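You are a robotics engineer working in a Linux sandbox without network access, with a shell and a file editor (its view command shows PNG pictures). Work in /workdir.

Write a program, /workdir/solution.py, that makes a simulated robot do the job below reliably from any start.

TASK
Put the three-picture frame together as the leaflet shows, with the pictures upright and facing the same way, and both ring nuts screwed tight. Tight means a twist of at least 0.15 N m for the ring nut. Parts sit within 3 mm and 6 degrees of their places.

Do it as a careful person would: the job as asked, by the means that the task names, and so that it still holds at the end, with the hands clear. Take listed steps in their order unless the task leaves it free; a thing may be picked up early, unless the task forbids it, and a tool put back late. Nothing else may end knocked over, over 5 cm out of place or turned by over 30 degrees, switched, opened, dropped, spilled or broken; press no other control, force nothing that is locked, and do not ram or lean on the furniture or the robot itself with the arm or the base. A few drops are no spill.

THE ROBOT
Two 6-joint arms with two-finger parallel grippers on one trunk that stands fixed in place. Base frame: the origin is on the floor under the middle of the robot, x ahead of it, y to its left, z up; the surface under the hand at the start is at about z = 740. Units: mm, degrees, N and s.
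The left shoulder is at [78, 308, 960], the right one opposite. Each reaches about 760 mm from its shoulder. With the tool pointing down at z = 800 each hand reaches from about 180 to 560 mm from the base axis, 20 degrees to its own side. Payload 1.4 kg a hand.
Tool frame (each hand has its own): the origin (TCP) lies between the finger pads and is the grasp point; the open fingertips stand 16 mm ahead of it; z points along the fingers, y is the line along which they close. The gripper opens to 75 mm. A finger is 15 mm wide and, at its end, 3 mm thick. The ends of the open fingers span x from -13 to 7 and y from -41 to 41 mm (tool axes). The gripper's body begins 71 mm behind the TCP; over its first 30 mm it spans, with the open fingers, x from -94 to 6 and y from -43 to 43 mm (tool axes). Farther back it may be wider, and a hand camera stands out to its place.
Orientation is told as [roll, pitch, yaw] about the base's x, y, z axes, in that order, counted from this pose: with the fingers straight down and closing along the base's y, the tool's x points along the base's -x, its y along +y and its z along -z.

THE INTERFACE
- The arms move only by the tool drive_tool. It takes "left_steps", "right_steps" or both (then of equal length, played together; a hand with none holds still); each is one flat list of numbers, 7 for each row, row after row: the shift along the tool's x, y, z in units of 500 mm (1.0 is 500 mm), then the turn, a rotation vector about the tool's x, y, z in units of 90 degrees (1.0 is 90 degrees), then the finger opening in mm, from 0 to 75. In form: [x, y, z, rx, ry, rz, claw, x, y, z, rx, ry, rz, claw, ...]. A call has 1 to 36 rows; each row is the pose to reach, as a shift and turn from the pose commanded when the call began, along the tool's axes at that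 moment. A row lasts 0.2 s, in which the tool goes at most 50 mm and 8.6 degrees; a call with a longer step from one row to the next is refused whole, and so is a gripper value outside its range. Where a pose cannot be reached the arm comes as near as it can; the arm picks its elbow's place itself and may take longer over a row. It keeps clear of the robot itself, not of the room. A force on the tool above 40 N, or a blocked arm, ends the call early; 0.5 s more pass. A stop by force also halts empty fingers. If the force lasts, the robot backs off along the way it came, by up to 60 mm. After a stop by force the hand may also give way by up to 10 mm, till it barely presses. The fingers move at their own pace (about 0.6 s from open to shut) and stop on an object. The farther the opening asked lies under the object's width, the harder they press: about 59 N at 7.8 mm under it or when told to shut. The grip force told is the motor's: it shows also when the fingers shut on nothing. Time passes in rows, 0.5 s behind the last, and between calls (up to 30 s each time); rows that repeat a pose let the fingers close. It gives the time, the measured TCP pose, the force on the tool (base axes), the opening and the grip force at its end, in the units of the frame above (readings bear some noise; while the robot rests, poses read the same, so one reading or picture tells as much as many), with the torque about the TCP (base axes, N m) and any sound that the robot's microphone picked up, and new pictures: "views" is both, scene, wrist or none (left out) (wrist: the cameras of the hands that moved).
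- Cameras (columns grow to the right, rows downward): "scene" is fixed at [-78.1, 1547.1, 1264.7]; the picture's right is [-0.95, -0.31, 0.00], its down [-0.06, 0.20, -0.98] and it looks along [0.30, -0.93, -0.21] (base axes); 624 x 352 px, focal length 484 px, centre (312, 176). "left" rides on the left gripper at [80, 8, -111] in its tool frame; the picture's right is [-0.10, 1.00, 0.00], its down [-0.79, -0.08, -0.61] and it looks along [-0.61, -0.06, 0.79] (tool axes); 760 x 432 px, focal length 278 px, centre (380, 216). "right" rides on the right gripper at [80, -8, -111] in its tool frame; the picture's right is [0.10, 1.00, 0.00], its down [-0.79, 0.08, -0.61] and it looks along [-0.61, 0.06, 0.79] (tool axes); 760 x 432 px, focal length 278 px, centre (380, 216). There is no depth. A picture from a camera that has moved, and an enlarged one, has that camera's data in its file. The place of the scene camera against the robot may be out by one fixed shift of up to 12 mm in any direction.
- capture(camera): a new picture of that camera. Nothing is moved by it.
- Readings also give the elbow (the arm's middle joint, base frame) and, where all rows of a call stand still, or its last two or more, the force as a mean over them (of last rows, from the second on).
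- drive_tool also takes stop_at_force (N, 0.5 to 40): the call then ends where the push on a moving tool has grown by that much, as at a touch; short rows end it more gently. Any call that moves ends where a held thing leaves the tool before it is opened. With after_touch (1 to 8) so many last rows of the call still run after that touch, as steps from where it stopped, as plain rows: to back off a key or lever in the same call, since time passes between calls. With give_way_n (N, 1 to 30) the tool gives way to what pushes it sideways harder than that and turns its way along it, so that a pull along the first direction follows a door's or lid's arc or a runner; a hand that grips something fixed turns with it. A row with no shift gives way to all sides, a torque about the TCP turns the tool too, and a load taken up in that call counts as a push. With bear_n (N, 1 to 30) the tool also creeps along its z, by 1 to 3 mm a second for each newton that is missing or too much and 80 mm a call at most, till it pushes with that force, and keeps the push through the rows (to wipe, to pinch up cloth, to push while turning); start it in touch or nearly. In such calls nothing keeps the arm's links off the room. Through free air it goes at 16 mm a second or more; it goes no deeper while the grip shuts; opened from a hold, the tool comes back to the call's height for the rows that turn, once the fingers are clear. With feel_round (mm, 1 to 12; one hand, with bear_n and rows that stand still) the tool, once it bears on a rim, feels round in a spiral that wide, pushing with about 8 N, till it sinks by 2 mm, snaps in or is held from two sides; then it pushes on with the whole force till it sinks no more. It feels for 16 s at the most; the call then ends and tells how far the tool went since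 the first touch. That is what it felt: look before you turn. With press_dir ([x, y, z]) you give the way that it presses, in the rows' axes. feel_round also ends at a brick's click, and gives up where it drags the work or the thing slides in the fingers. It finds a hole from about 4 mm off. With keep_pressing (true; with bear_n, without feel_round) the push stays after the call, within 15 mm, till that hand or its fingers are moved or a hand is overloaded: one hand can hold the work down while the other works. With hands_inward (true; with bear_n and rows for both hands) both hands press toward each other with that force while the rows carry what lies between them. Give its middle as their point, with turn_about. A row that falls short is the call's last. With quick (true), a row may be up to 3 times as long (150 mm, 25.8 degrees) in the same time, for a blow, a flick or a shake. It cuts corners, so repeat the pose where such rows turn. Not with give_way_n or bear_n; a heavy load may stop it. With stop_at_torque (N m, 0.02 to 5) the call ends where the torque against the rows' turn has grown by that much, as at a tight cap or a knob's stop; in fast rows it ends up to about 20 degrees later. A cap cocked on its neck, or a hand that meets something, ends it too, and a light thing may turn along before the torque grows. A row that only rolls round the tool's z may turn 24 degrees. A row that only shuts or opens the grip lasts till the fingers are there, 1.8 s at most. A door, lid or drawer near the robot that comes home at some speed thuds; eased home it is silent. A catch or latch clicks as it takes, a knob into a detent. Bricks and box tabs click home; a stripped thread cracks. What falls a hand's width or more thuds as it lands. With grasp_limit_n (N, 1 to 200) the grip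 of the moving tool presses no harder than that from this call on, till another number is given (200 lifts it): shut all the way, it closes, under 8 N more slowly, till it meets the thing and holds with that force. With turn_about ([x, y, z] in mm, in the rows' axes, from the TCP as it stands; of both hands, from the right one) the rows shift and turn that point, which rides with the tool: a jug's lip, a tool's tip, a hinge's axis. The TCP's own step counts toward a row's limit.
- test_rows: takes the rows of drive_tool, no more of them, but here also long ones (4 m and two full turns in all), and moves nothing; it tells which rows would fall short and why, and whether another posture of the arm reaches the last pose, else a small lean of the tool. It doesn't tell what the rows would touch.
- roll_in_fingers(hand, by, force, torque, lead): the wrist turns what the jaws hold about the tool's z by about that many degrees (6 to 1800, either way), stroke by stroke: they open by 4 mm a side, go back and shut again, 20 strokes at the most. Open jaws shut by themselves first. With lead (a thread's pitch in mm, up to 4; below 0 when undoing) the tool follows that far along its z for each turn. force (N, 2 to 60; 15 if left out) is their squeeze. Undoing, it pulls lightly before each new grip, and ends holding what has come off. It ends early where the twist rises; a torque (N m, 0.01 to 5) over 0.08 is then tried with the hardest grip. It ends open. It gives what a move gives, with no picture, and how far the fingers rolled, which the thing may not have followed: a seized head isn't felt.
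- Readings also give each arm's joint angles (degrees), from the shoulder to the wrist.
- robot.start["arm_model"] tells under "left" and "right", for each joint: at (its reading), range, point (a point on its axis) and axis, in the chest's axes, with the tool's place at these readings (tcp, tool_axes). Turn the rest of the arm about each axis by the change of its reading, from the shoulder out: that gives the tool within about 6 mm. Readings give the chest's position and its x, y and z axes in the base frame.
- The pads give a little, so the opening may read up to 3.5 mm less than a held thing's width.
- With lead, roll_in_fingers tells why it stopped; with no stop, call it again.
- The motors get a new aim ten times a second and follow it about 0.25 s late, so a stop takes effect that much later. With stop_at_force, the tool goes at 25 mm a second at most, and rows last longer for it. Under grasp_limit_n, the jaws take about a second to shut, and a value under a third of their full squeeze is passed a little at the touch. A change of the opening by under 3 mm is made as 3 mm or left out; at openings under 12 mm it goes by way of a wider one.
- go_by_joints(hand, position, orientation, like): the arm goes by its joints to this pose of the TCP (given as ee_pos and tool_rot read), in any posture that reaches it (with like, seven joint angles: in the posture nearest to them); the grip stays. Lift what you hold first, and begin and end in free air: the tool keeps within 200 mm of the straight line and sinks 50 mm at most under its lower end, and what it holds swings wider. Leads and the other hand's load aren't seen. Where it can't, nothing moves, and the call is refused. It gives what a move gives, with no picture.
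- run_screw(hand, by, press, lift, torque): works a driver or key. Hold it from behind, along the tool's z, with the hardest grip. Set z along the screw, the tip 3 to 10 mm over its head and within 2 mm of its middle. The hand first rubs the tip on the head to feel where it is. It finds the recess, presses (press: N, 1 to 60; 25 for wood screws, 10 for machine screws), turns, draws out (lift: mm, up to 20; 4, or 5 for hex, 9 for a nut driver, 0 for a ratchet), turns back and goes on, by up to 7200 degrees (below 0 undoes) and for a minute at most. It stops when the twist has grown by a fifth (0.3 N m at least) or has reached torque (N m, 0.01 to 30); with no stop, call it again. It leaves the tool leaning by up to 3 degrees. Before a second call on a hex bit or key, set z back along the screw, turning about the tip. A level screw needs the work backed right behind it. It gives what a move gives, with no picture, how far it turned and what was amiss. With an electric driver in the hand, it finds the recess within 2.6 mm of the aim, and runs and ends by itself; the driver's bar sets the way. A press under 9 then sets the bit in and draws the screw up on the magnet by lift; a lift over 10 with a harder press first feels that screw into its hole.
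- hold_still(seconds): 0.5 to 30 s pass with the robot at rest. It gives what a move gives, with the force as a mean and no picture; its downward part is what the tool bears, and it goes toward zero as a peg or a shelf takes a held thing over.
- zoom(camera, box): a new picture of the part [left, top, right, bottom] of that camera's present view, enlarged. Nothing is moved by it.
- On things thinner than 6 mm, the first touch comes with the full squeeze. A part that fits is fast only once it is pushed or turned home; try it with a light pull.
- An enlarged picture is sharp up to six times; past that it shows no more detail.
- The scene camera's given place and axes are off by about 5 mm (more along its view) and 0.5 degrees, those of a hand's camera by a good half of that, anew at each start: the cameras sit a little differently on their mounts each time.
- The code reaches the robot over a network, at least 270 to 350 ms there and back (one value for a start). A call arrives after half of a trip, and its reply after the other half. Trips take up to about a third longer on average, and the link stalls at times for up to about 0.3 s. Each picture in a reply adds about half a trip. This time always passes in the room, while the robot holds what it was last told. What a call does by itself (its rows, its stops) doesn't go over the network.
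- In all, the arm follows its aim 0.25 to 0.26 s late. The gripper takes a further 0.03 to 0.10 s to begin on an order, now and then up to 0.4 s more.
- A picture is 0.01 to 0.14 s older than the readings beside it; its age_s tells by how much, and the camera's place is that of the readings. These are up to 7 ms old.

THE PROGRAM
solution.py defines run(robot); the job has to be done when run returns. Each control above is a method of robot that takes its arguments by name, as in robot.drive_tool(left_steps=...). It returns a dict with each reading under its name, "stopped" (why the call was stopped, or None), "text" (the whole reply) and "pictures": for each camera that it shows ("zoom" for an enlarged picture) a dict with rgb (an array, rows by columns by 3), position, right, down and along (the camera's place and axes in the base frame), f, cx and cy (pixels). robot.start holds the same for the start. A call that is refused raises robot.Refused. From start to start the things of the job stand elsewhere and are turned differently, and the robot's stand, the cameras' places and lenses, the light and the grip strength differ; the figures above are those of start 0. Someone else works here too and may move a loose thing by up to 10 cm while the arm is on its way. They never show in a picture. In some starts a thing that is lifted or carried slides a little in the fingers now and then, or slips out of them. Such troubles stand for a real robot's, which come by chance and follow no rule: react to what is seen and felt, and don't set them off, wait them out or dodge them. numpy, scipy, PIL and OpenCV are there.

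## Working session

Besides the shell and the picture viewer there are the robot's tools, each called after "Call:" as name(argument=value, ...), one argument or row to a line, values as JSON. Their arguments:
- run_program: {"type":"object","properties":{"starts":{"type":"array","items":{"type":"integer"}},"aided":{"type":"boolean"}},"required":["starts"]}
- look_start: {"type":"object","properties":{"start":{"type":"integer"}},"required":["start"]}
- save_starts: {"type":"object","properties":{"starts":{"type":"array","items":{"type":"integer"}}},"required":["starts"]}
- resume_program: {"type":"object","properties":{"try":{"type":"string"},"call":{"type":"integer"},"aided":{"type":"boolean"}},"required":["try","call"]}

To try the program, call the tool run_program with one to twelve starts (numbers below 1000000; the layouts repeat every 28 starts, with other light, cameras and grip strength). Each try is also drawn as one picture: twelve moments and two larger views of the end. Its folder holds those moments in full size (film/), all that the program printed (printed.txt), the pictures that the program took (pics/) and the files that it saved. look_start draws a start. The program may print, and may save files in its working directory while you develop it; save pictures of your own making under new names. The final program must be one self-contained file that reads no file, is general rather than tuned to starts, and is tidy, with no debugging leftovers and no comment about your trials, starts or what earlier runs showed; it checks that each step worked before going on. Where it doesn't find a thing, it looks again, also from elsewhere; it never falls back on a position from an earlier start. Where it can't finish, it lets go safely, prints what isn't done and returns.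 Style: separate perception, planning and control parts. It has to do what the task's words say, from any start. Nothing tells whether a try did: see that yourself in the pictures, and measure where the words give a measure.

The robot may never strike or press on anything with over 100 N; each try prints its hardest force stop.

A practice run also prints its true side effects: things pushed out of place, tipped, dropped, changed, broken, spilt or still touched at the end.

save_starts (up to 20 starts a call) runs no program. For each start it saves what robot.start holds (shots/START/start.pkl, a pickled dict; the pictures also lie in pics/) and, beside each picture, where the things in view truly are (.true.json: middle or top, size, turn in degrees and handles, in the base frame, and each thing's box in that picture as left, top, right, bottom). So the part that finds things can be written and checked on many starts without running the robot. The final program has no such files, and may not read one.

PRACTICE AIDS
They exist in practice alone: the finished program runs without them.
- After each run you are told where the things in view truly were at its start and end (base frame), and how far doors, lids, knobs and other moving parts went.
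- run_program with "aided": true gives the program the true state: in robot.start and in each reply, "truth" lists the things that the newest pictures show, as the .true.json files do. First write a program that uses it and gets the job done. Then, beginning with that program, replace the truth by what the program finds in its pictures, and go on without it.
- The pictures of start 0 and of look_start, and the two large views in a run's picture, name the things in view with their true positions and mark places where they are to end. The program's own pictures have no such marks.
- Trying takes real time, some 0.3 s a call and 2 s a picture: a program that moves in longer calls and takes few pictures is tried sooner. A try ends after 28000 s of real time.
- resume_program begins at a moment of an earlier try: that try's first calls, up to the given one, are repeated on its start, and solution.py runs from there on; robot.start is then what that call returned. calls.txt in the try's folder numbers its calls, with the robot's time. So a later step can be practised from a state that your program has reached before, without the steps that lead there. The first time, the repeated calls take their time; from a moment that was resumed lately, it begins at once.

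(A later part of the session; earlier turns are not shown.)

```bash
cd /workdir; for s in 5 8; do W=170 ./nt 035_start$s | awk '/DONE.*head rail/{f=1} f' | grep -v '   trim\|^D v\|ORIENT\|twist\|nut z\|level\|aim [0-9]*     ' | head -150 | cut -c1-120; done
```

```text
DONE c426 t673 the head rail
move ring nut 0.98 left lean 90 16.00 [461.51 277.80 756.22] False
  near [-0.38 0.01 0.16 -0.36 -0.60 -0.01]
take ring nut left miss [-1.99 0.34 -1.04 -0.33 -0.38 -0.02] width 15.40
put down 5 [-0.70 0.54 0.49]
move ring nut 0.34 left lean 73 24.00 [462.43 -175.82 868.02] True
  near [-0.34 -0.37 -1.10 -0.00 0.73 0.04]
take ring nut left miss [-0.99 0.39 -0.27 -0.00 0.37 -0.43] width 22.90
  view [0.91 -0.40 -0.07] [104.51 244.00 -109.87] q [57.43 41.37 86.62 -12.72 123.97 17.33]
  aim 0 seen [-1.65 1.27] h 10.7 [0.05 -0.90 0.06]
  aim 4 seen [-0.92 0.50] h 5.0 [0.22 -0.93 0.05]
  aim 5 seen [-0.16 -0.67] h 6.4 [0.07 -1.19 0.11]
  PECK c472 [-0.10 -0.54 -2.33]
  nut at [-0.15 -0.20 -3.54 0.75 -0.09 0.04]
  nut at [-0.09 -0.25 -3.69 0.95 -0.21 -0.00]
  nut at [-0.02 -0.26 -3.78 1.00 -0.32 -0.01]
  nut at [-0.04 -0.26 -3.94 1.08 -0.30 -0.05]
NUT ON [0.09 -141.15 91.26] ([465.0, -172.0, 887.0], 69.0, 0)
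DONE c487 t776 putting on the right ring nut
swing right 110.00 -70.00 10.00
DONE c566 t1019 running down the right ring nut
move ring nut 1.22 left lean 120 16.00 [461.70 277.33 756.20] False
  near [-0.46 1.18 0.60 -0.01 -0.52 0.26]
take ring nut left miss [-0.95 0.80 -0.42 -0.17 -0.42 0.16] width 15.40
put down 5 [0.61 -0.36 1.51]
move ring nut 0.97 left lean 90 16.00 [358.92 -34.07 751.16] False
  near [-0.54 -0.08 -0.16 -0.43 0.11 0.05]
take ring nut left miss [0.72 0.28 -0.87 -0.37 0.12 0.02] width 15.40
put down 5 [0.47 -0.30 0.25]
move ring nut 0.31 right lean 73 24.00 [465.21 106.19 867.85] True
  near [0.44 0.15 0.67 0.00 0.18 0.15]
take ring nut right miss [-1.23 -0.20 -0.77 0.05 -0.10 -0.15] width 22.90
  view [1.00 0.03 -0.03] [19.84 -270.52 -98.17] q [59.14 38.17 89.96 -6.72 143.66 30.27]
  aim 0 seen [1.17 -1.64] h 4.7 [-0.95 -0.86 -0.02]
  aim 2 seen [-0.10 0.59] h 8.1 [-0.62 -1.71 0.24]
  PECK c623 [1.02 2.15 -0.04]
  nut at [0.75 2.39 0.26 -0.76 -2.01 0.19]
  aim 0 seen [0.05 0.46] h 11.3 [0.52 -0.59 0.26]
  aim 2 seen [0.32 -0.57] h 7.5 [-0.04 -0.69 0.25]
  PECK c634 [1.24 0.54 -1.02]
  nut at [1.37 0.17 -0.60 -0.51 -0.76 0.25]
  nut at [1.64 0.38 -0.54 -0.44 -0.98 0.21]
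  aim 0 seen [0.09 -0.23] h 12.8 [0.39 -0.24 -0.22]
  aim 1 seen [0.28 -0.08] h 7.8 [0.05 -0.43 -0.16]
  PECK c647 [0.75 0.05 -0.03]
  nut at [0.41 0.36 0.32 -0.60 -0.21 -0.33]
  aim 0 seen [-1.23 -1.76] h 10.8 [-0.57 0.02 -0.11]
  aim 3 seen [-0.00 0.45] h 6.2 [-0.68 0.14 0.06]
  PECK c659 [-0.15 -0.09 -0.13]
  nut at [-0.28 0.17 0.44 -1.25 0.44 -0.10]
  aim 0 seen [-1.20 -2.14] h 11.5 [-0.40 -0.07 -0.22]
  aim 3 seen [-0.38 -0.48] h 6.3 [-0.74 0.16 -0.09]
  PECK c671 [-0.15 -1.07 -0.15]
  nut at [-0.32 -1.22 0.44 -1.48 0.41 -0.33]
  aim 0 seen [-1.04 -0.73] h 11.6 [-0.31 0.00 0.03]
  aim 4 seen [-0.32 -1.18] h 5.1 [-0.91 0.36 -0.07]
  aim 5 seen [0.48 0.63] h 8.2 [-0.55 0.15 0.02]
  PECK c687 [1.45 2.05 -0.34]
  nut at [1.21 2.09 0.15 -0.85 0.36 -0.00]
TROUBLE c690 the ring nut does not go onto the rod
  view [1.00 0.04 -0.08] [20.88 -268.44 -98.45] q [58.54 38.48 86.55 0.67 140.97 33.14]
  aim 0 seen [-1.03 -0.70] h 8.7 [-0.11 0.29 0.01]
  aim 1 seen [0.28 -0.81] h 6.0 [-0.27 0.20 -0.12]
  aim 2 seen [0.17 -0.76] h 6.2 [-0.31 0.22 -0.04]
  aim 3 seen [0.39 0.63] h 9.5 [0.18 -0.17 -0.02]
  PECK c710 [0.85 0.97 -0.11]
  nut at [0.25 1.00 0.29 -0.48 0.14 -0.10]
  aim 0 seen [0.34 0.02] h 15.5 [0.71 -0.53 -0.15]
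  aim 1 seen [-0.21 -0.34] h 7.5 [-0.03 0.13 -0.16]
  PECK c720 [0.45 0.51 -0.11]
  nut at [0.12 0.36 0.33 -0.52 0.19 -0.19]
  aim 0 seen [0.39 -0.05] h 12.8 [0.47 -0.51 -0.21]
  aim 2 seen [-0.11 -0.04] h 6.4 [-0.15 -0.02 -0.17]
  PECK c731 [0.48 0.28 -0.83]
  nut at [0.58 -0.21 -0.42 -0.31 0.03 -0.37]
  aim 0 seen [0.41 -1.16] h 13.0 [0.11 -0.68 -0.44]
  aim 4 seen [-0.89 -1.94] h 6.6 [-0.83 -0.11 -0.34]
  aim 8 seen [-0.35 -0.75] h 7.5 [-0.45 -0.29 -0.35]
  PECK c750 [-0.19 -0.63 -0.42]
  nut at [-0.31 -0.52 0.29 -1.17 0.06 -0.40]
  aim 0 seen [0.19 0.27] h 14.3 [0.50 -0.57 -0.18]
  aim 2 seen [-0.20 -0.25] h 6.8 [-0.44 -0.02 -0.14]
  PECK c761 [1.02 0.11 -0.96]
  nut at [0.74 -0.03 -0.36 -0.99 -0.03 -0.42]
  aim 0 seen [-0.43 -0.84] h 10.1 [-0.40 0.24 -0.01]
  aim 3 seen [-0.01 0.66] h 8.2 [-0.24 0.40 0.00]
  PECK c773 [0.59 0.00 -1.67]
  nut at [1.54 0.07 -0.99 -1.12 0.50 -0.25]
  nut at [1.59 -0.01 -1.22 -1.15 0.44 -0.27]
  nut at [1.71 -0.11 -1.34 -1.13 0.40 -0.30]
  nut at [1.83 -0.16 -1.45 -1.15 0.38 -0.33]
TROUBLE c785 the ring nut does not go onto the rod
put down 5 [0.59 1.43 -1.36]
move ring nut 0.30 right lean 73 24.00 [467.46 105.83 867.80] True
  near [1.18 -1.45 -2.49 0.06 0.77 0.46]
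take ring nut right miss [-0.93 -0.48 -0.39 0.17 0.44 -0.51] width 22.90
  view [1.00 0.01 -0.04] [22.08 -268.49 -99.45] q [58.69 38.44 88.25 -2.86 143.33 34.69]
  aim 0 seen [0.42 -2.98] h 10.0 [-0.42 -0.52 -0.15]
  aim 3 seen [-0.57 -0.67] h 6.1 [-0.90 -1.14 0.29]
  PECK c840 [-0.45 -0.46 -3.31]
  nut at [-0.27 -0.30 -3.44 -1.52 -0.22 0.16]
  nut at [-0.02 -0.51 -4.64 -1.40 -0.06 0.12]
NUT ON [0.04 141.11 91.62] ([465.0, 111.0, 887.0], 93.0, 0)
DONE c849 t1459 putting on the left ring nut
swing left 65.00 -115.00 10.00
DONE c990 t1803 tightening the left ring nut
swing right 110.00 -70.00 10.00
DONE c1092 t1964 tightening the right ring nut
DONE c428 t724 the head rail
move ring nut 1.25 left lean 79 17.88 [366.52 -1.84 751.19] False
  near [-0.00 0.40 -0.58 -0.04 -0.17 -0.21]
take ring nut left miss [-2.02 0.12 -0.52 0.32 -0.39 0.17] width 14.30
STOP 442 stopped in row 8 (left hand): the held thing left the tool; the commanded pose is now the measured one
KEY 442 heard thud
TROUBLE c443 the left arm was stopped: stopped in row 8 (left hand): the held thing left the tool; the commanded pose is
move ring nut 2.24 left lean 69 17.88 [443.56 257.22 756.24] False
  near [-0.54 -0.01 -0.32 0.09 -0.26 0.03]
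take ring nut left miss [-1.94 0.51 0.38 -0.13 -0.07 0.43] width 14.40
STOP 478 stopped in row 6 (left hand): the held thing left the tool; the commanded pose is now the measured one
TROUBLE c479 the left arm was stopped: stopped in row 6 (left hand): the held thing left the tool; the commanded pose is
move ring nut 1.06 left lean 93 16.00 [442.95 257.06 756.24] False
  near [0.87 1.03 0.86 -0.46 0.09 0.07]
take ring nut left miss [-0.24 -1.15 -1.63 0.21 0.05 -0.02] width 15.50
put down 5 [0.27 0.65 -0.19]
move ring nut 0.30 left lean 73 24.00 [475.16 -210.79 868.07] True
  near [0.65 0.22 -0.26 -0.09 0.50 0.12]
take ring nut left miss [-1.39 -0.56 -0.52 -0.15 0.26 0.01] width 22.90
  view [0.93 -0.35 -0.08] [125.40 233.68 -109.69] q [58.63 52.01 68.59 -2.83 123.71 18.47]
  aim 0 seen [-1.33 2.03] h 11.2 [0.08 0.11 -0.08]
  aim 1 seen [0.08 0.03] h 5.7 [0.16 0.00 -0.04]
  PECK c539 [-0.07 0.19 -2.08]
  nut at [-0.47 0.12 -1.56 0.66 0.48 -0.11]
  nut at [-0.52 -0.02 -1.69 0.65 0.65 -0.09]
  nut at [-0.62 -0.15 -1.70 0.68 0.64 -0.10]
  nut at [-0.71 -0.22 -1.82 0.65 0.67 -0.10]
  aim 0 seen [0.20 1.38] h 7.8 [0.21 -0.45 0.01]
  aim 3 seen [0.06 0.40] h 6.4 [0.20 -0.58 -0.15]
  PECK c560 [0.03 0.53 -1.62]
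  nut at [-0.20 0.28 -1.27 0.64 0.30 -0.17]
  nut at [-0.27 0.16 -1.35 0.61 0.42 -0.15]
  nut at [-0.33 0.10 -1.41 0.60 0.52 -0.12]
  nut at [-0.39 0.03 -1.49 0.59 0.65 -0.13]
  aim 0 seen [-0.13 -0.05] h 9.6 [-0.04 -1.04 0.04]
  PECK c576 [-0.27 0.04 -2.38]
  nut at [-1.14 -0.24 -2.53 0.71 0.35 -0.02]
  nut at [-1.30 -0.48 -3.04 0.83 0.82 -0.04]
  nut at [-1.35 -0.53 -3.30 0.84 1.16 -0.04]
  nut at [-1.48 -0.57 -3.50 0.85 1.52 -0.11]
NUT ON [-0.02 -141.16 91.21] ([466.0, -220.0, 887.0], 70.0, 0)
DONE c591 t986 putting on the right ring nut
swing right 105.00 -75.00 10.00
DONE c670 t1233 running down the right ring nut
move ring nut 1.27 left lean 140 17.88 [365.81 -1.63 751.05] False
  near [-0.94 -1.27 -0.49 0.28 0.22 -0.20]
take ring nut left miss [-0.40 1.66 -0.53 -0.01 -0.14 0.32] width 14.40
put down 5 [2.15 -0.71 -2.05]
move ring nut 1.06 left lean 119 16.00 [365.81 -1.63 751.05] False
  near [-0.12 1.28 0.19 -0.01 -0.27 0.18]
take ring nut left miss [-0.73 1.92 0.15 -0.27 -0.41 -0.13] width 14.60
put down 5 [1.33 -3.10 -0.74]
move ring nut 0.45 left lean 73 24.00 [469.28 71.65 867.93] True
  near [-0.44 1.35 -2.09 -0.16 -0.21 -0.50]
take ring nut left miss [-0.58 0.36 0.36 -0.23 -0.55 0.02] width 22.90
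  view [0.94 0.35 -0.03] [-61.07 263.96 -98.60] q [45.89 25.78 111.96 -4.94 148.75 38.92]
  aim 0 seen [-0.77 1.90] h 8.0 [0.31 -0.47 -0.09]
  aim 3 seen [-0.39 0.55] h 8.0 [0.33 -1.03 -0.35]
  PECK c726 [-0.20 0.74 -0.39]
  nut at [0.03 0.61 -0.02 1.17 -0.85 -0.23]
  aim 0 seen [-1.23 0.79] h 12.9 [-0.45 -0.30 0.04]
  aim 2 seen [-0.30 0.77] h 5.7 [0.28 -0.59 -0.02]
  aim 4 seen [1.60 -1.56] h 9.4 [-0.21 -1.02 0.02]
  aim 5 seen [-0.23 0.27] h 8.5 [0.07 -0.98 -0.05]
  PECK c744 [-0.24 0.61 -0.47]
  nut at [-0.16 0.52 0.00 1.15 -0.53 0.06]
  aim 0 seen [-1.22 1.48] h 12.1 [-0.10 0.17 0.04]
  aim 1 seen [-0.32 0.36] h 6.0 [0.33 0.32 0.07]
  PECK c754 [-0.97 1.21 -0.46]
  nut at [-0.41 1.28 -0.12 1.10 0.64 0.15]
  aim 0 seen [-1.57 1.92] h 10.5 [-0.20 0.00 0.18]
  aim 2 seen [0.18 -0.49] h 8.0 [0.10 0.10 0.07]
  PECK c765 [1.43 -1.23 -0.20]
  nut at [0.89 -1.67 -0.51 0.69 -0.13 0.18]
  aim 0 seen [0.62 -0.15] h 13.9 [-0.64 -0.59 0.20]
  aim 2 seen [-0.58 0.33] h 6.9 [0.41 -0.14 0.07]
  PECK c776 [0.21 0.05 -0.29]
  nut at [0.09 -0.04 -0.53 1.04 -0.19 0.16]
  aim 0 seen [-0.46 0.13] h 12.2 [-0.14 0.22 -0.10]
  aim 4 seen [-0.79 0.39] h 5.7 [0.40 0.61 -0.10]
  aim 6 seen [0.19 0.69] h 7.1 [0.32 0.41 -0.07]
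  PECK c793 [1.16 0.31 -0.84]
  nut at [1.21 -0.08 -0.21 0.85 0.73 0.08]
TROUBLE c796 the ring nut does not go onto the rod
  view [0.93 0.37 -0.07] [-62.15 277.02 -49.71] q [45.54 25.33 110.52 -1.07 147.53 40.93]
  aim 0 seen [-0.44 1.38] h 11.6 [-0.79 -0.19 0.03]
  aim 1 seen [-0.35 0.02] h 6.7 [-0.18 -0.23 -0.05]
  PECK c810 [-0.05 0.19 -0.53]
  nut at [-0.12 -0.25 0.14 0.47 0.04 0.04]
  aim 0 seen [-1.43 1.35] h 10.7 [0.25 -0.15 0.15]
  aim 3 seen [0.40 -0.35] h 9.1 [0.35 -0.35 0.04]
  PECK c822 [0.39 0.21 -0.15]
  nut at [0.29 -0.19 0.07 1.33 0.03 0.18]
  aim 0 seen [-1.16 1.34] h 12.5 [0.25 -0.09 0.07]
  aim 2 seen [-0.07 0.32] h 6.4 [0.88 0.04 0.03]
  PECK c833 [1.17 -0.38 -0.42]
  nut at [0.88 -0.94 -0.00 1.19 -0.04 0.13]
  aim 0 seen [-0.65 1.33] h 11.7 [0.35 -0.38 0.07]
  aim 2 seen [0.11 0.31] h 6.3 [0.92 -0.24 0.08]
  PECK c844 [1.13 -0.33 -0.08]
  nut at [0.85 -0.78 0.03 1.36 -0.07 0.10]
  aim 0 seen [-1.00 0.44] h 12.9 [-0.50 -0.13 0.18]
  aim 1 seen [0.08 0.01] h 5.8 [0.41 0.14 0.12]
  PECK c854 [0.50 0.55 0.03]
  nut at [0.52 0.40 0.06 0.93 0.18 0.39]
  aim 0 seen [-0.75 1.68] h 12.6 [-0.33 -0.31 0.35]
  aim 2 seen [-0.58 0.03] h 6.1 [0.39 0.16 0.27]
  PECK c865 [0.44 -0.76 -0.27]
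  nut at [0.00 -0.93 0.19 0.86 0.24 0.29]
TROUBLE c868 the ring nut does not go onto the rod
put down 5 [1.76 0.85 0.31]
move ring nut 1.04 left lean 104 16.00 [439.66 259.31 756.04] False
  near [-0.83 -0.93 -1.48 0.56 0.24 -0.16]
take ring nut left miss [0.20 -0.05 0.41 -0.08 0.26 -0.13] width 14.90
put down 5 [-1.33 -0.59 -0.10]
move ring nut 1.04 left lean 104 16.00 [362.62 1.89 751.24] False
  near [0.43 -0.47 -0.34 -0.31 -0.09 0.06]
take ring nut left miss [0.15 -0.48 0.56 -0.01 -0.11 -0.05] width 14.80
put down 5 [1.91 -0.44 -1.03]
move ring nut 0.35 left lean 73 24.00 [465.94 75.49 868.04] True
  near [0.35 -0.17 -0.56 -0.20 -0.02 -0.14]
take ring nut left miss [-1.06 -0.02 0.47 -0.00 -0.23 -0.21] width 22.80
  view [0.95 0.31 -0.05] [-62.66 261.89 -101.36] q [45.60 24.62 112.86 -5.16 148.26 37.19]
  aim 0 seen [0.27 2.15] h 8.0 [0.40 -0.74 -0.22]
  aim 1 seen [0.10 0.50] h 7.4 [0.72 -1.01 -0.42]
  PECK c948 [0.42 0.51 -3.04]
  nut at [-0.32 0.23 -2.70 1.71 -0.42 -0.25]
  nut at [-0.43 0.66 -4.48 1.55 -1.17 -0.17]
NUT ON [-0.42 141.05 91.48] ([465.0, 61.0, 887.0], 110.0, 0)
DONE c957 t1672 putting on the left ring nut
swing left 45.00 -100.00 20.00
STOP 983 stopped in row 3 (left hand): the held thing left the tool; the commanded pose is now the measured one
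STOP 1015 stopped in row 4 (left hand): the held thing left the tool; the commanded pose is now the measured one
DONE c1086 t2003 tightening the left ring nut
swing right 105.00 -75.00 10.00
STOP 1177 stopped in row 2 (right hand): the held thing left the tool; the commanded pose is now the measured one
DONE c1183 t2159 tightening the right ring nut
```

```bash
cd /workdir && wc -l src/p*.py && cat src/p10_geom.py src/p30_parts.py
```

```text
   226 src/p10_geom.py
   263 src/p20_fit.py
   164 src/p30_parts.py
   114 src/p40_spot.py
   226 src/p50_map.py
   179 src/p60_plan.py
    57 src/p61_grips.py
   160 src/p70_ctrl.py
   210 src/p80_skills.py
   151 src/p85_survey.py
   411 src/p90_job.py
     8 src/p99_run.py
  2169 total
"""Assembles the three-picture frame with two soft arms, guided by the hand cameras.

Units are mm and degrees. A pose is a 4 x 4 matrix, in the base frame unless its name says otherwise; most of the
geometry also takes stacks of poses. A nudge is a six-vector: a shift and a rotation vector along a pose's own axes.
"""
import itertools
from collections import namedtuple
from contextlib import suppress
from dataclasses import dataclass
from functools import cached_property, lru_cache, partial

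import cv2
import numpy as np
from scipy.linalg import block_diag
from scipy.spatial.transform import Rotation

# ======================================================================================================================
# Geometry
# ======================================================================================================================

EX, EY, EZ = np.eye(3)


def pose(p=(0, 0, 0), R=np.eye(3)):
    p, R = np.asarray(p, float), np.asarray(R, float)
    T = np.zeros(np.broadcast_shapes(p.shape[:-1], R.shape[:-2]) + (4, 4))
    T[..., :3, :3], T[..., :3, 3], T[..., 3, 3] = R, p, 1
    return T


def shift(x=0.0, y=0.0, z=0.0):
    return pose(np.stack(np.broadcast_arrays(x, y, z), -1))


def turn(axis, degrees):
    """A pure rotation about the axis 0, 1 or 2."""
    c, s = np.cos(np.radians(degrees)), np.sin(np.radians(degrees))
    i, j = (axis + 1) % 3, (axis + 2) % 3
    T = pose(np.zeros(np.shape(degrees) + (3,)))
    T[..., i, i], T[..., i, j], T[..., j, i], T[..., j, j] = c, -s, s, c
    return T


def inv(T):
    R = np.swapaxes(T[..., :3, :3], -1, -2)
    return pose(-(R @ T[..., :3, 3:])[..., 0], R)


def apply(T, points):
    moved = np.asarray(points, float) @ np.swapaxes(T[..., :3, :3], -1, -2)
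    return moved + (T[..., None, :3, 3] if T.ndim > 2 else T[:3, 3])


def nudge(d):
    d = np.asarray(d, float)
    return pose(d[..., :3], Rotation.from_rotvec(d[..., 3:], degrees=True).as_matrix())


def offset(A, B):
    """The nudge that takes A to B."""
    D = inv(A) @ B
    return np.concatenate([D[..., :3, 3], Rotation.from_matrix(D[..., :3, :3]).as_rotvec(degrees=True)], -1)


def adjoint(T):
    """Turns a nudge of the pose T into the same motion as a nudge of the frame that T is given in."""
    R, p = T[:3, :3], T[:3, 3]
    return np.block([[R, np.radians(np.cross(p, R.T).T)], [np.zeros((3, 3)), R]])


def spread(*sigmas):
    return np.diag(np.square(np.hstack(sigmas).astype(float)))


def unit(v):
    return v / np.maximum(np.linalg.norm(v, axis=-1, keepdims=True), 1e-9)


def tilt_of(T):
    return np.degrees(np.arccos(np.clip(T[..., 2, 2], -1, 1)))


def yaw_of(T):
    return np.degrees(np.arctan2(-T[..., 0, 1], T[..., 1, 1]))


def wrap(degrees, period=360.0):
    return (degrees + period / 2) % period - period / 2


def lattice(*axes):
    return np.stack(np.meshgrid(*axes, indexing="ij"), -1).reshape(-1, len(axes)).astype(float)


def corners_of(box):
    return lattice(*np.transpose(box))


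def stack(poses):
    return np.concatenate([np.reshape(T, (-1, 4, 4)) for T in poses])


def stepped(poses, mm, degrees):
    """The straight legs that lead on from the first pose through the others, in steps no longer than these."""
    legs = offset(poses[:-1], poses[1:])
    counts = (np.linalg.norm(legs.reshape(-1, 2, 3), axis=2) / (mm, degrees)).max(1).astype(int) + 1
    return stack([start @ nudge(np.outer(np.arange(1, n + 1) / n, leg)) for start, leg, n in zip(poses, legs, counts)])


# ======================================================================================================================
# The robot's build
# ======================================================================================================================

SENSE = {"left": -1, "right": 1}
FINGERS_DOWN = turn(1, 180)
JOINT_AXES = (2, 1, 1, 1, 0, 2)
JOINT_ZEROS = np.array([0, 0, 90, 90, 90, 0])
JOINT_PLACES = np.array([(0, 0, 0), (20, 0, 0), (0, 0, 264), (245, 0, 60), (0, 0, -74), (0, 0, 0)], float)
JOINT_RANGES = np.array([(-140, -80, 26, -83, 8, -112), (165, 110, 168, 83, 172, 112)], float)
FLANGE = shift(-44, 0, -166.3) @ FINGERS_DOWN
LINK_WEIGHTS = np.array([0, 11.8, 9.8, 4.4, 3.9, 6.9])
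LINK_MIDDLES = np.array([(0, 0, 0), (0, 0, 132), (125, 0, 55), (20, 0, -50), (0, 0, -35), (-10, 0, -70)], float)
WIDEST = 75.0


def shoulder(side):
    return np.array([60.0, -300.0 * SENSE[side], 960.0])


def joint_senses(side):
    s = SENSE[side]
    return np.array([s, 1, 1, 1, -s, -s])


def joint_turns(side, q):
    angles = (np.asarray(q, float) - JOINT_ZEROS) * joint_senses(side)
    return [turn(axis, angles[..., k]) for k, axis in enumerate(JOINT_AXES)]


def links(side, q, seats=pose(JOINT_PLACES)):
    """The poses of the six joints and, last, of the tool; `seats` tells how each joint sits on the one before."""
    poses = [pose(shoulder(side))]
    for seat, rotation in zip(seats, joint_turns(side, q)):
        poses.append(poses[-1] @ seat @ rotation)
    return np.stack(poses[1:] + [poses[-1] @ FLANGE], -3)


def tool_at(side, q):
    return links(side, q)[..., 6, :, :]


def joints_for(side, T, loosely=False):
    """The joint angles, elbow up, that give the tool this pose. Where there are none within the ranges: NaN, or
    with `loosely` some that come near it."""
    wrist = T @ inv(FLANGE)
    x, y, z = np.moveaxis(wrist[..., :3, 3] - shoulder(side), -1, 0)
    azimuth = np.degrees(np.arctan2(y, x))
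    R = turn(2, -azimuth) @ wrist
    pitch = np.arctan2(R[..., 0, 2], R[..., 2, 2])
    out, up = np.hypot(x, y) - 20 + 74 * np.sin(pitch), z + 74 * np.cos(pitch)
    upper, fore = 264, np.hypot(245, 60)
    bend = (out ** 2 + up ** 2 - upper ** 2 - fore ** 2) / (2 * upper * fore)
    bend = np.arccos(np.clip(bend, -1, 1))
    lift = np.arctan2(out, up) - np.arctan2(fore * np.sin(bend), upper + fore * np.cos(bend))
    elbow = bend + np.arctan2(60, 245)
    angles = np.stack([np.radians(azimuth), lift, elbow - np.pi / 2, pitch + np.pi / 2 - lift - elbow,
                       np.arcsin(np.clip(-R[..., 1, 2], -1, 1)), np.arctan2(R[..., 1, 0], R[..., 1, 1])], -1)
    q = np.degrees(angles) * joint_senses(side) + JOINT_ZEROS
    allowed = np.all((q >= JOINT_RANGES[0]) & (q <= JOINT_RANGES[1]), -1)
    return np.where(allowed[..., None] | loosely, q, np.nan)


def joint_jacobian(side, q):
    """The nudge of the tool for one degree of each joint."""
    poses = links(side, q)
    return np.stack([adjoint(inv(poses[6]) @ poses[k])[:, 3 + axis] for k, axis in enumerate(JOINT_AXES)], 1) * joint_senses(side)


def weight_torques(side, q):
    """Roughly the torques, in N m, with which the arm's own weight loads its joints."""
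    poses = links(side, q)[..., :6, :3, :]
    middles = (poses[..., :3] @ LINK_MIDDLES[..., None])[..., 0] + poses[..., 3]
    torques = []
    for k, axis in enumerate(JOINT_AXES):
        lever = ((middles[..., k:, :] - poses[..., k:k + 1, :, 3]) * LINK_WEIGHTS[k:, None]).sum(-2) / 1000
        torques.append((np.cross(lever, -EZ) * poses[..., k, :, axis]).sum(-1))
    return np.stack(torques, -1) * joint_senses(side)


def camera_mount(side):
    """The hand camera's drawn pose on the tool; its axes are the picture's right, its down and the way it looks."""
    s = -SENSE[side]
    axes = np.array([[-0.0975 * s, 0.995, 0], [-0.786, -0.077 * s, -0.613], [-0.61, -0.06 * s, 0.79]]).T
    return pose((80, 8 * s, -111), Rotation.from_matrix(axes).as_matrix())


def finger_section(z):
    """A finger's far end along the tool's x, and its thickness, at this height along the tool's z."""
    return np.interp(z, (-56, -44, -28, -8, 16), (-94, -94, -52, -30, -7)), np.interp(z, (-56, -20, -8, 16), (25, 10, 6.5, 3))


def gripper_boxes(opening):
    """Boxes in the tool frame that enclose the hand, apart from its camera."""
    boxes = [((-94, -max(43, opening / 2 + 25), -101), (7, max(43, opening / 2 + 25), -50)), ((-82, -38, -200), (-6, 38, -101))]
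    levels = (16, 12, 8, 4, 0, -6, -12, -20, -28, -36, -50)
    for front, back in zip(levels, levels[1:]):
        far, thickness = finger_section(back)
        boxes += [((far, opening / 2, back), (7, opening / 2 + thickness, front)),
                  ((far, -opening / 2 - thickness, back), (7, -opening / 2, front))]
    return np.array(boxes, float)


@lru_cache(maxsize=32)
def gripper_balls(opening):
    """Balls (x, y, z, radius) in the tool frame that stand for the whole hand in clearance checks."""
    balls = []
    for z in (16, 12, 8, 4, 0, -5, -10, -16, -22, -28, -34, -39, -44, -50):
        far, thickness = finger_section(z)
        across = (far, 7) if z < 16 else (far, -2.5, 2.5, 7)
        balls += [(x, s * y, z, 0) for x in across for y in (opening / 2, opening / 2 + thickness) for s in (-1, 1)]
    balls += [(x, y, z, 8) for x in np.linspace(-88, 0, 7) for y in np.linspace(-37, 37, 6) for z in (-60, -90)]
    balls += [(x, 0, -122, r) for x, r in ((88, 22), (60, 16), (35, 16), (10, 16))]
    balls += [(-44, 0, -120, 36), (-44, 0, -166, 48), (-44, 0, -215, 48)]
    return np.array(balls, float)


# ======================================================================================================================
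# The things of the job. Seen from the robot, x runs through the finished frame, y along it and z up.
# ======================================================================================================================

D = dict(rod=141.1, r=2.17, s1=40.57, s2=121.6, sx=10.35, sy=9.3, w=17.0, bz=-2.0, hz=-10.0, hin=17.6,
         px=10, py=8.95, gd=4.1, gw=3.35, pb=0.5, cw=35, ct=2.5, cb=0.5, hw=17, hl=150, hh=16, hr=3.4, hy=141.2, hb=12.2,
         nr=7.95, nh=13.95, nc=0.75, nz=25.2, nR=10.0, nt=2.03, nb=3.0, fx=6.3, fz=15.1, f2=-5.2, f3=-24.9, t1=3.12, t2=8.06)
TABLE = 740.0
FLOOR_GIVE = 4.5
RAIL_TOP = 777.0
SOCKET_DEPTH = 10.0
SOCKETS = (-121.6, -40.55, 40.55, 121.6)
ROD = 141.1
ROD_TOP = 96.0
HEAD_SEAT, HEAD_TOP = 70.8, 86.8
THREAD_START = 91.2
THREAD_PITCH = 0.8


def ring_of(points, z):
    return np.c_[points, np.full(len(points), z)]


def rectangle(x, y):
    return np.array([(x, -y), (x, y), (-x, y), (-x, -y)], float)


def circle(radius, count=24):
    angles = np.arange(count) * 2 * np.pi / count
    return radius * np.c_[np.cos(angles), np.sin(angles)]


def finger_shape(opening, D=D):
    shape = Shape()
    for s in (-1, 1):
        y = s * opening / 2
        shape.mark((D["fx"], y, D["fz"]), (D["f2"], y, D["fz"]), -EZ, -s * EY, DARK)
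        shape.mark((D["f2"], y, D["fz"]), (D["f3"], y, -8.9), EX, -s * EY, DARK)
        shape.mark((D["fx"], y + s * D["t1"], 13.1), (D["fx"], y + s * D["t2"], -14.9), EX, s * EY, DARK)
        shape.mark((D["fx"], y, D["fz"]), (D["fx"], y + s * 3, D["fz"]), EX, EZ, DARK)
    return shape


def foot_shape(D=D):
    """The foot rail in its holder, from the middle of its top face."""
    shape, w = Shape(), D["w"]
    shape.solid((-w, -150, -20), (w, 150, 0))
    for s in (-1, 1):
        shape.ridge((s * w, -150, 0), (s * w, 150, 0), EZ, s * EX, DARK)
        shape.ridge((-w, s * 149.8, 0), (w, s * 149.8, 0), EZ, s * EY, DARK, ANY)
        shape.mark((s * w, -140, D["bz"]), (s * w, 140, D["bz"]), s * EX, EZ, GOLD)
        shape.mark((s * D["hin"], -148, D["hz"]), (s * D["hin"], 148, D["hz"]), s * EX, -EZ, DARK)
        shape.cylinder((0, s * D["rod"], 3), (0, s * D["rod"], 81), D["r"], BRASS)
        shape.cylinder((0, s * D["rod"], 84), (0, s * D["rod"], 93), 2.4, BRASS)
        shape.solid((-1.8, s * ROD - 1.8, 0), (1.8, s * ROD + 1.8, ROD_TOP))
    for y in (-D["s2"], -D["s1"], D["s1"], D["s2"]):
        shape.patch(ring_of(rectangle(D["sx"], D["sy"]) + (0, y), 0), EZ, DARK)
    return shape


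def post_shape(D=D):
    """A post from the middle of its lower end; the grooves face along y."""
    def section(inset):
        x, y, slot, floor = D["px"] - inset, D["py"] - inset, D["gw"] + inset, D["py"] - D["gd"] - inset
        half = np.array([(x, y), (slot, y), (slot, floor), (-slot, floor), (-slot, y), (-x, y)])
        return np.r_[half, -half]
    shape = Shape()
    shape.loft([ring_of(section(0), 0), ring_of(section(0), 86)], TEAL, ANY)
    shape.solid((D["gw"], -D["py"], 0), (D["px"], D["py"], 86))
    shape.solid((-D["px"], -D["py"], 0), (-D["gw"], D["py"], 86))
    shape.solid((-D["px"], D["gd"] - D["py"], 0), (D["px"], D["py"] - D["gd"], 86))
    return shape


def card_shape(D=D):
    """A picture from the middle of its lower edge; it faces along -x."""
    shape = Shape()
    shape.loft([ring_of(rectangle(D["ct"], D["cw"]), z) for z in (0, 70)], ANY, ANY)
    shape.solid((-2.5, -35, 0), (2.5, 35, 70))
    return shape


def head_shape(D=D):
    """The head rail from the middle of its underside."""
    shape = Shape()
    shape.loft([ring_of(rectangle(D["hw"], D["hl"]), z) for z in (0, D["hh"])], DARK, ANY)
    shape.solid((-17, -150, 0), (17, 150, 16))
    for s in (-1, 1):
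        shape.patch(ring_of(circle(D["hr"], 10) + (0, s * D["hy"]), D["hh"]), EZ, DARK)
        shape.mark((s * D["hw"], -140, D["hb"]), (s * D["hw"], 140, D["hb"]), s * EX, EZ, GOLD)
    return shape


def nut_shape(D=D):
    """A ring nut from the middle of its seating face; one looks through its ring along x."""
    shape, r, c, h = Shape(), D["nr"], D["nc"], D["nh"]
    shape.loft([ring_of(circle(radius), z) for radius, z in ((r - c, 0), (r, c), (r, h - c), (r - c, h))], BRASS)
    for box in ((5.4, 5.4), (7.1, 2.8), (2.8, 7.1)):
        shape.solid((-box[0], -box[1], 0), (box[0], box[1], h))
    ring = np.c_[np.zeros(12), circle(D["nR"], 12) + (0, D["nz"])]
    for a, b in zip(ring, np.roll(ring, -1, 0)):
        if a[2] + b[2] > 2 * D["nz"] - 17.5:
            shape.cylinder(a, b, D["nt"], BRASS)
    return shape


def tray_shape():
    """A tray from the middle of its underside."""
    shape = Shape(1.5, 0.5)
    shape.loft([ring_of(rectangle(161, 101), 0), ring_of(rectangle(165, 105), 11)], PALE)
    return shape


def leaflet_shape():
    """The leaflet, which stands like a tent, from the middle of the table under it."""
    shape = Shape(2.0, 0.7)
    corners = np.array([(-96, 210, 0), (-96, -210, 0), (37, -210, 265), (37, 210, 265)], float)
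    face = unit(np.array([-265.0, 0, 133]))
    for a, b in ((0, 1), (1, 2), (3, 0)):
        shape.mark(corners[a], corners[b], face, np.cross(corners[b] - corners[a], face), PALE)
    return shape


class Kind:
    """What things of one sort share: outline, boxes that hide (screen) and boxes to keep clear of (bounds)."""

    def __init__(self, name, shape, bounds):
        self.name, self.shape, self.bounds = name, shape, np.array(bounds, float)
        self.screen = shape.boxes if shape and len(shape.boxes) else self.bounds
        low, high = self.bounds[:, 0].min(0), self.bounds[:, 1].max(0)
        self.middle, self.half, self.size = (low + high) / 2, (high - low) / 2, (high - low).max()

    @cached_property
    def balls(self):
        """Points along the edges of the bounds, and balls (x, y, z, radius) that fill them."""
        balls = []
        for low, high in self.bounds:
            radius = (high - low).min() / 2
            steps = [np.linspace(a + radius, b - radius, int(np.ceil((b - a - 2 * radius) / 9)) + 1) for a, b in zip(low, high)]
            balls.append(ring_of(list(itertools.product(*steps)), radius))
            balls += [ring_of(np.linspace(a, b, int(np.abs(a - b).sum() / 14) + 2), 0)
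                      for a, b in itertools.combinations(corners_of((low, high)), 2) if np.count_nonzero(a - b) == 1]
        return np.unique(np.concatenate(balls), axis=0)


FOOT = Kind("foot rail", foot_shape(), [((-17, -150, -20), (17, 150, 0))] + [((-2.2, y - 2.2, 0), (2.2, y + 2.2, ROD_TOP)) for y in (-ROD, ROD)])
HOLDER = Kind("holder", None, [((-40, -167, -37), (40, 167, -11))])
POST = Kind("post", post_shape(), [((-10, -9, 0), (10, 9, 86))])
CARD = Kind("picture", card_shape(), [((-2.5, -35, 0), (2.5, 35, 70))])
HEAD = Kind("head rail", head_shape(), [((-17, -150, 0), (17, 150, 16))])
NUT = Kind("ring nut", nut_shape(), [((-8, -8, 0), (8, 8, 14)), ((-2, -12, 14), (2, 12, 37))])
COLLAR = Kind("collar", None, [((-17, -16, -3), (17, 16, 13))])
STAND = Kind("picture stand", None, [((-10.5, -43, -3), (10.5, 43, 15))])
TRAY = Kind("tray", tray_shape(), [((-165, -105, 0), (165, 105, 5 - FLOOR_GIVE))]
            + [((x - 3, -105, 0), (x + 3, 105, 12 - FLOOR_GIVE)) for x in (-162, 162)]
            + [((-165, y - 3, 0), (165, y + 3, 12 - FLOOR_GIVE)) for y in (-102, 102)])
PEG = Kind("peg", None, [((-3.3, -3.3, 0), (3.3, 3.3, 10))])
LEAFLET = Kind("leaflet", leaflet_shape(), [((-96 + 16 * k, -210, 0), (96, 210, 33 * (k + 1))) for k in range(8)])

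SUPPORTS = {FOOT: HOLDER, POST: COLLAR, CARD: STAND}
RING = np.array([0, 0, 25.2])
LYING = shift(z=11.15) @ turn(1, 105)
```

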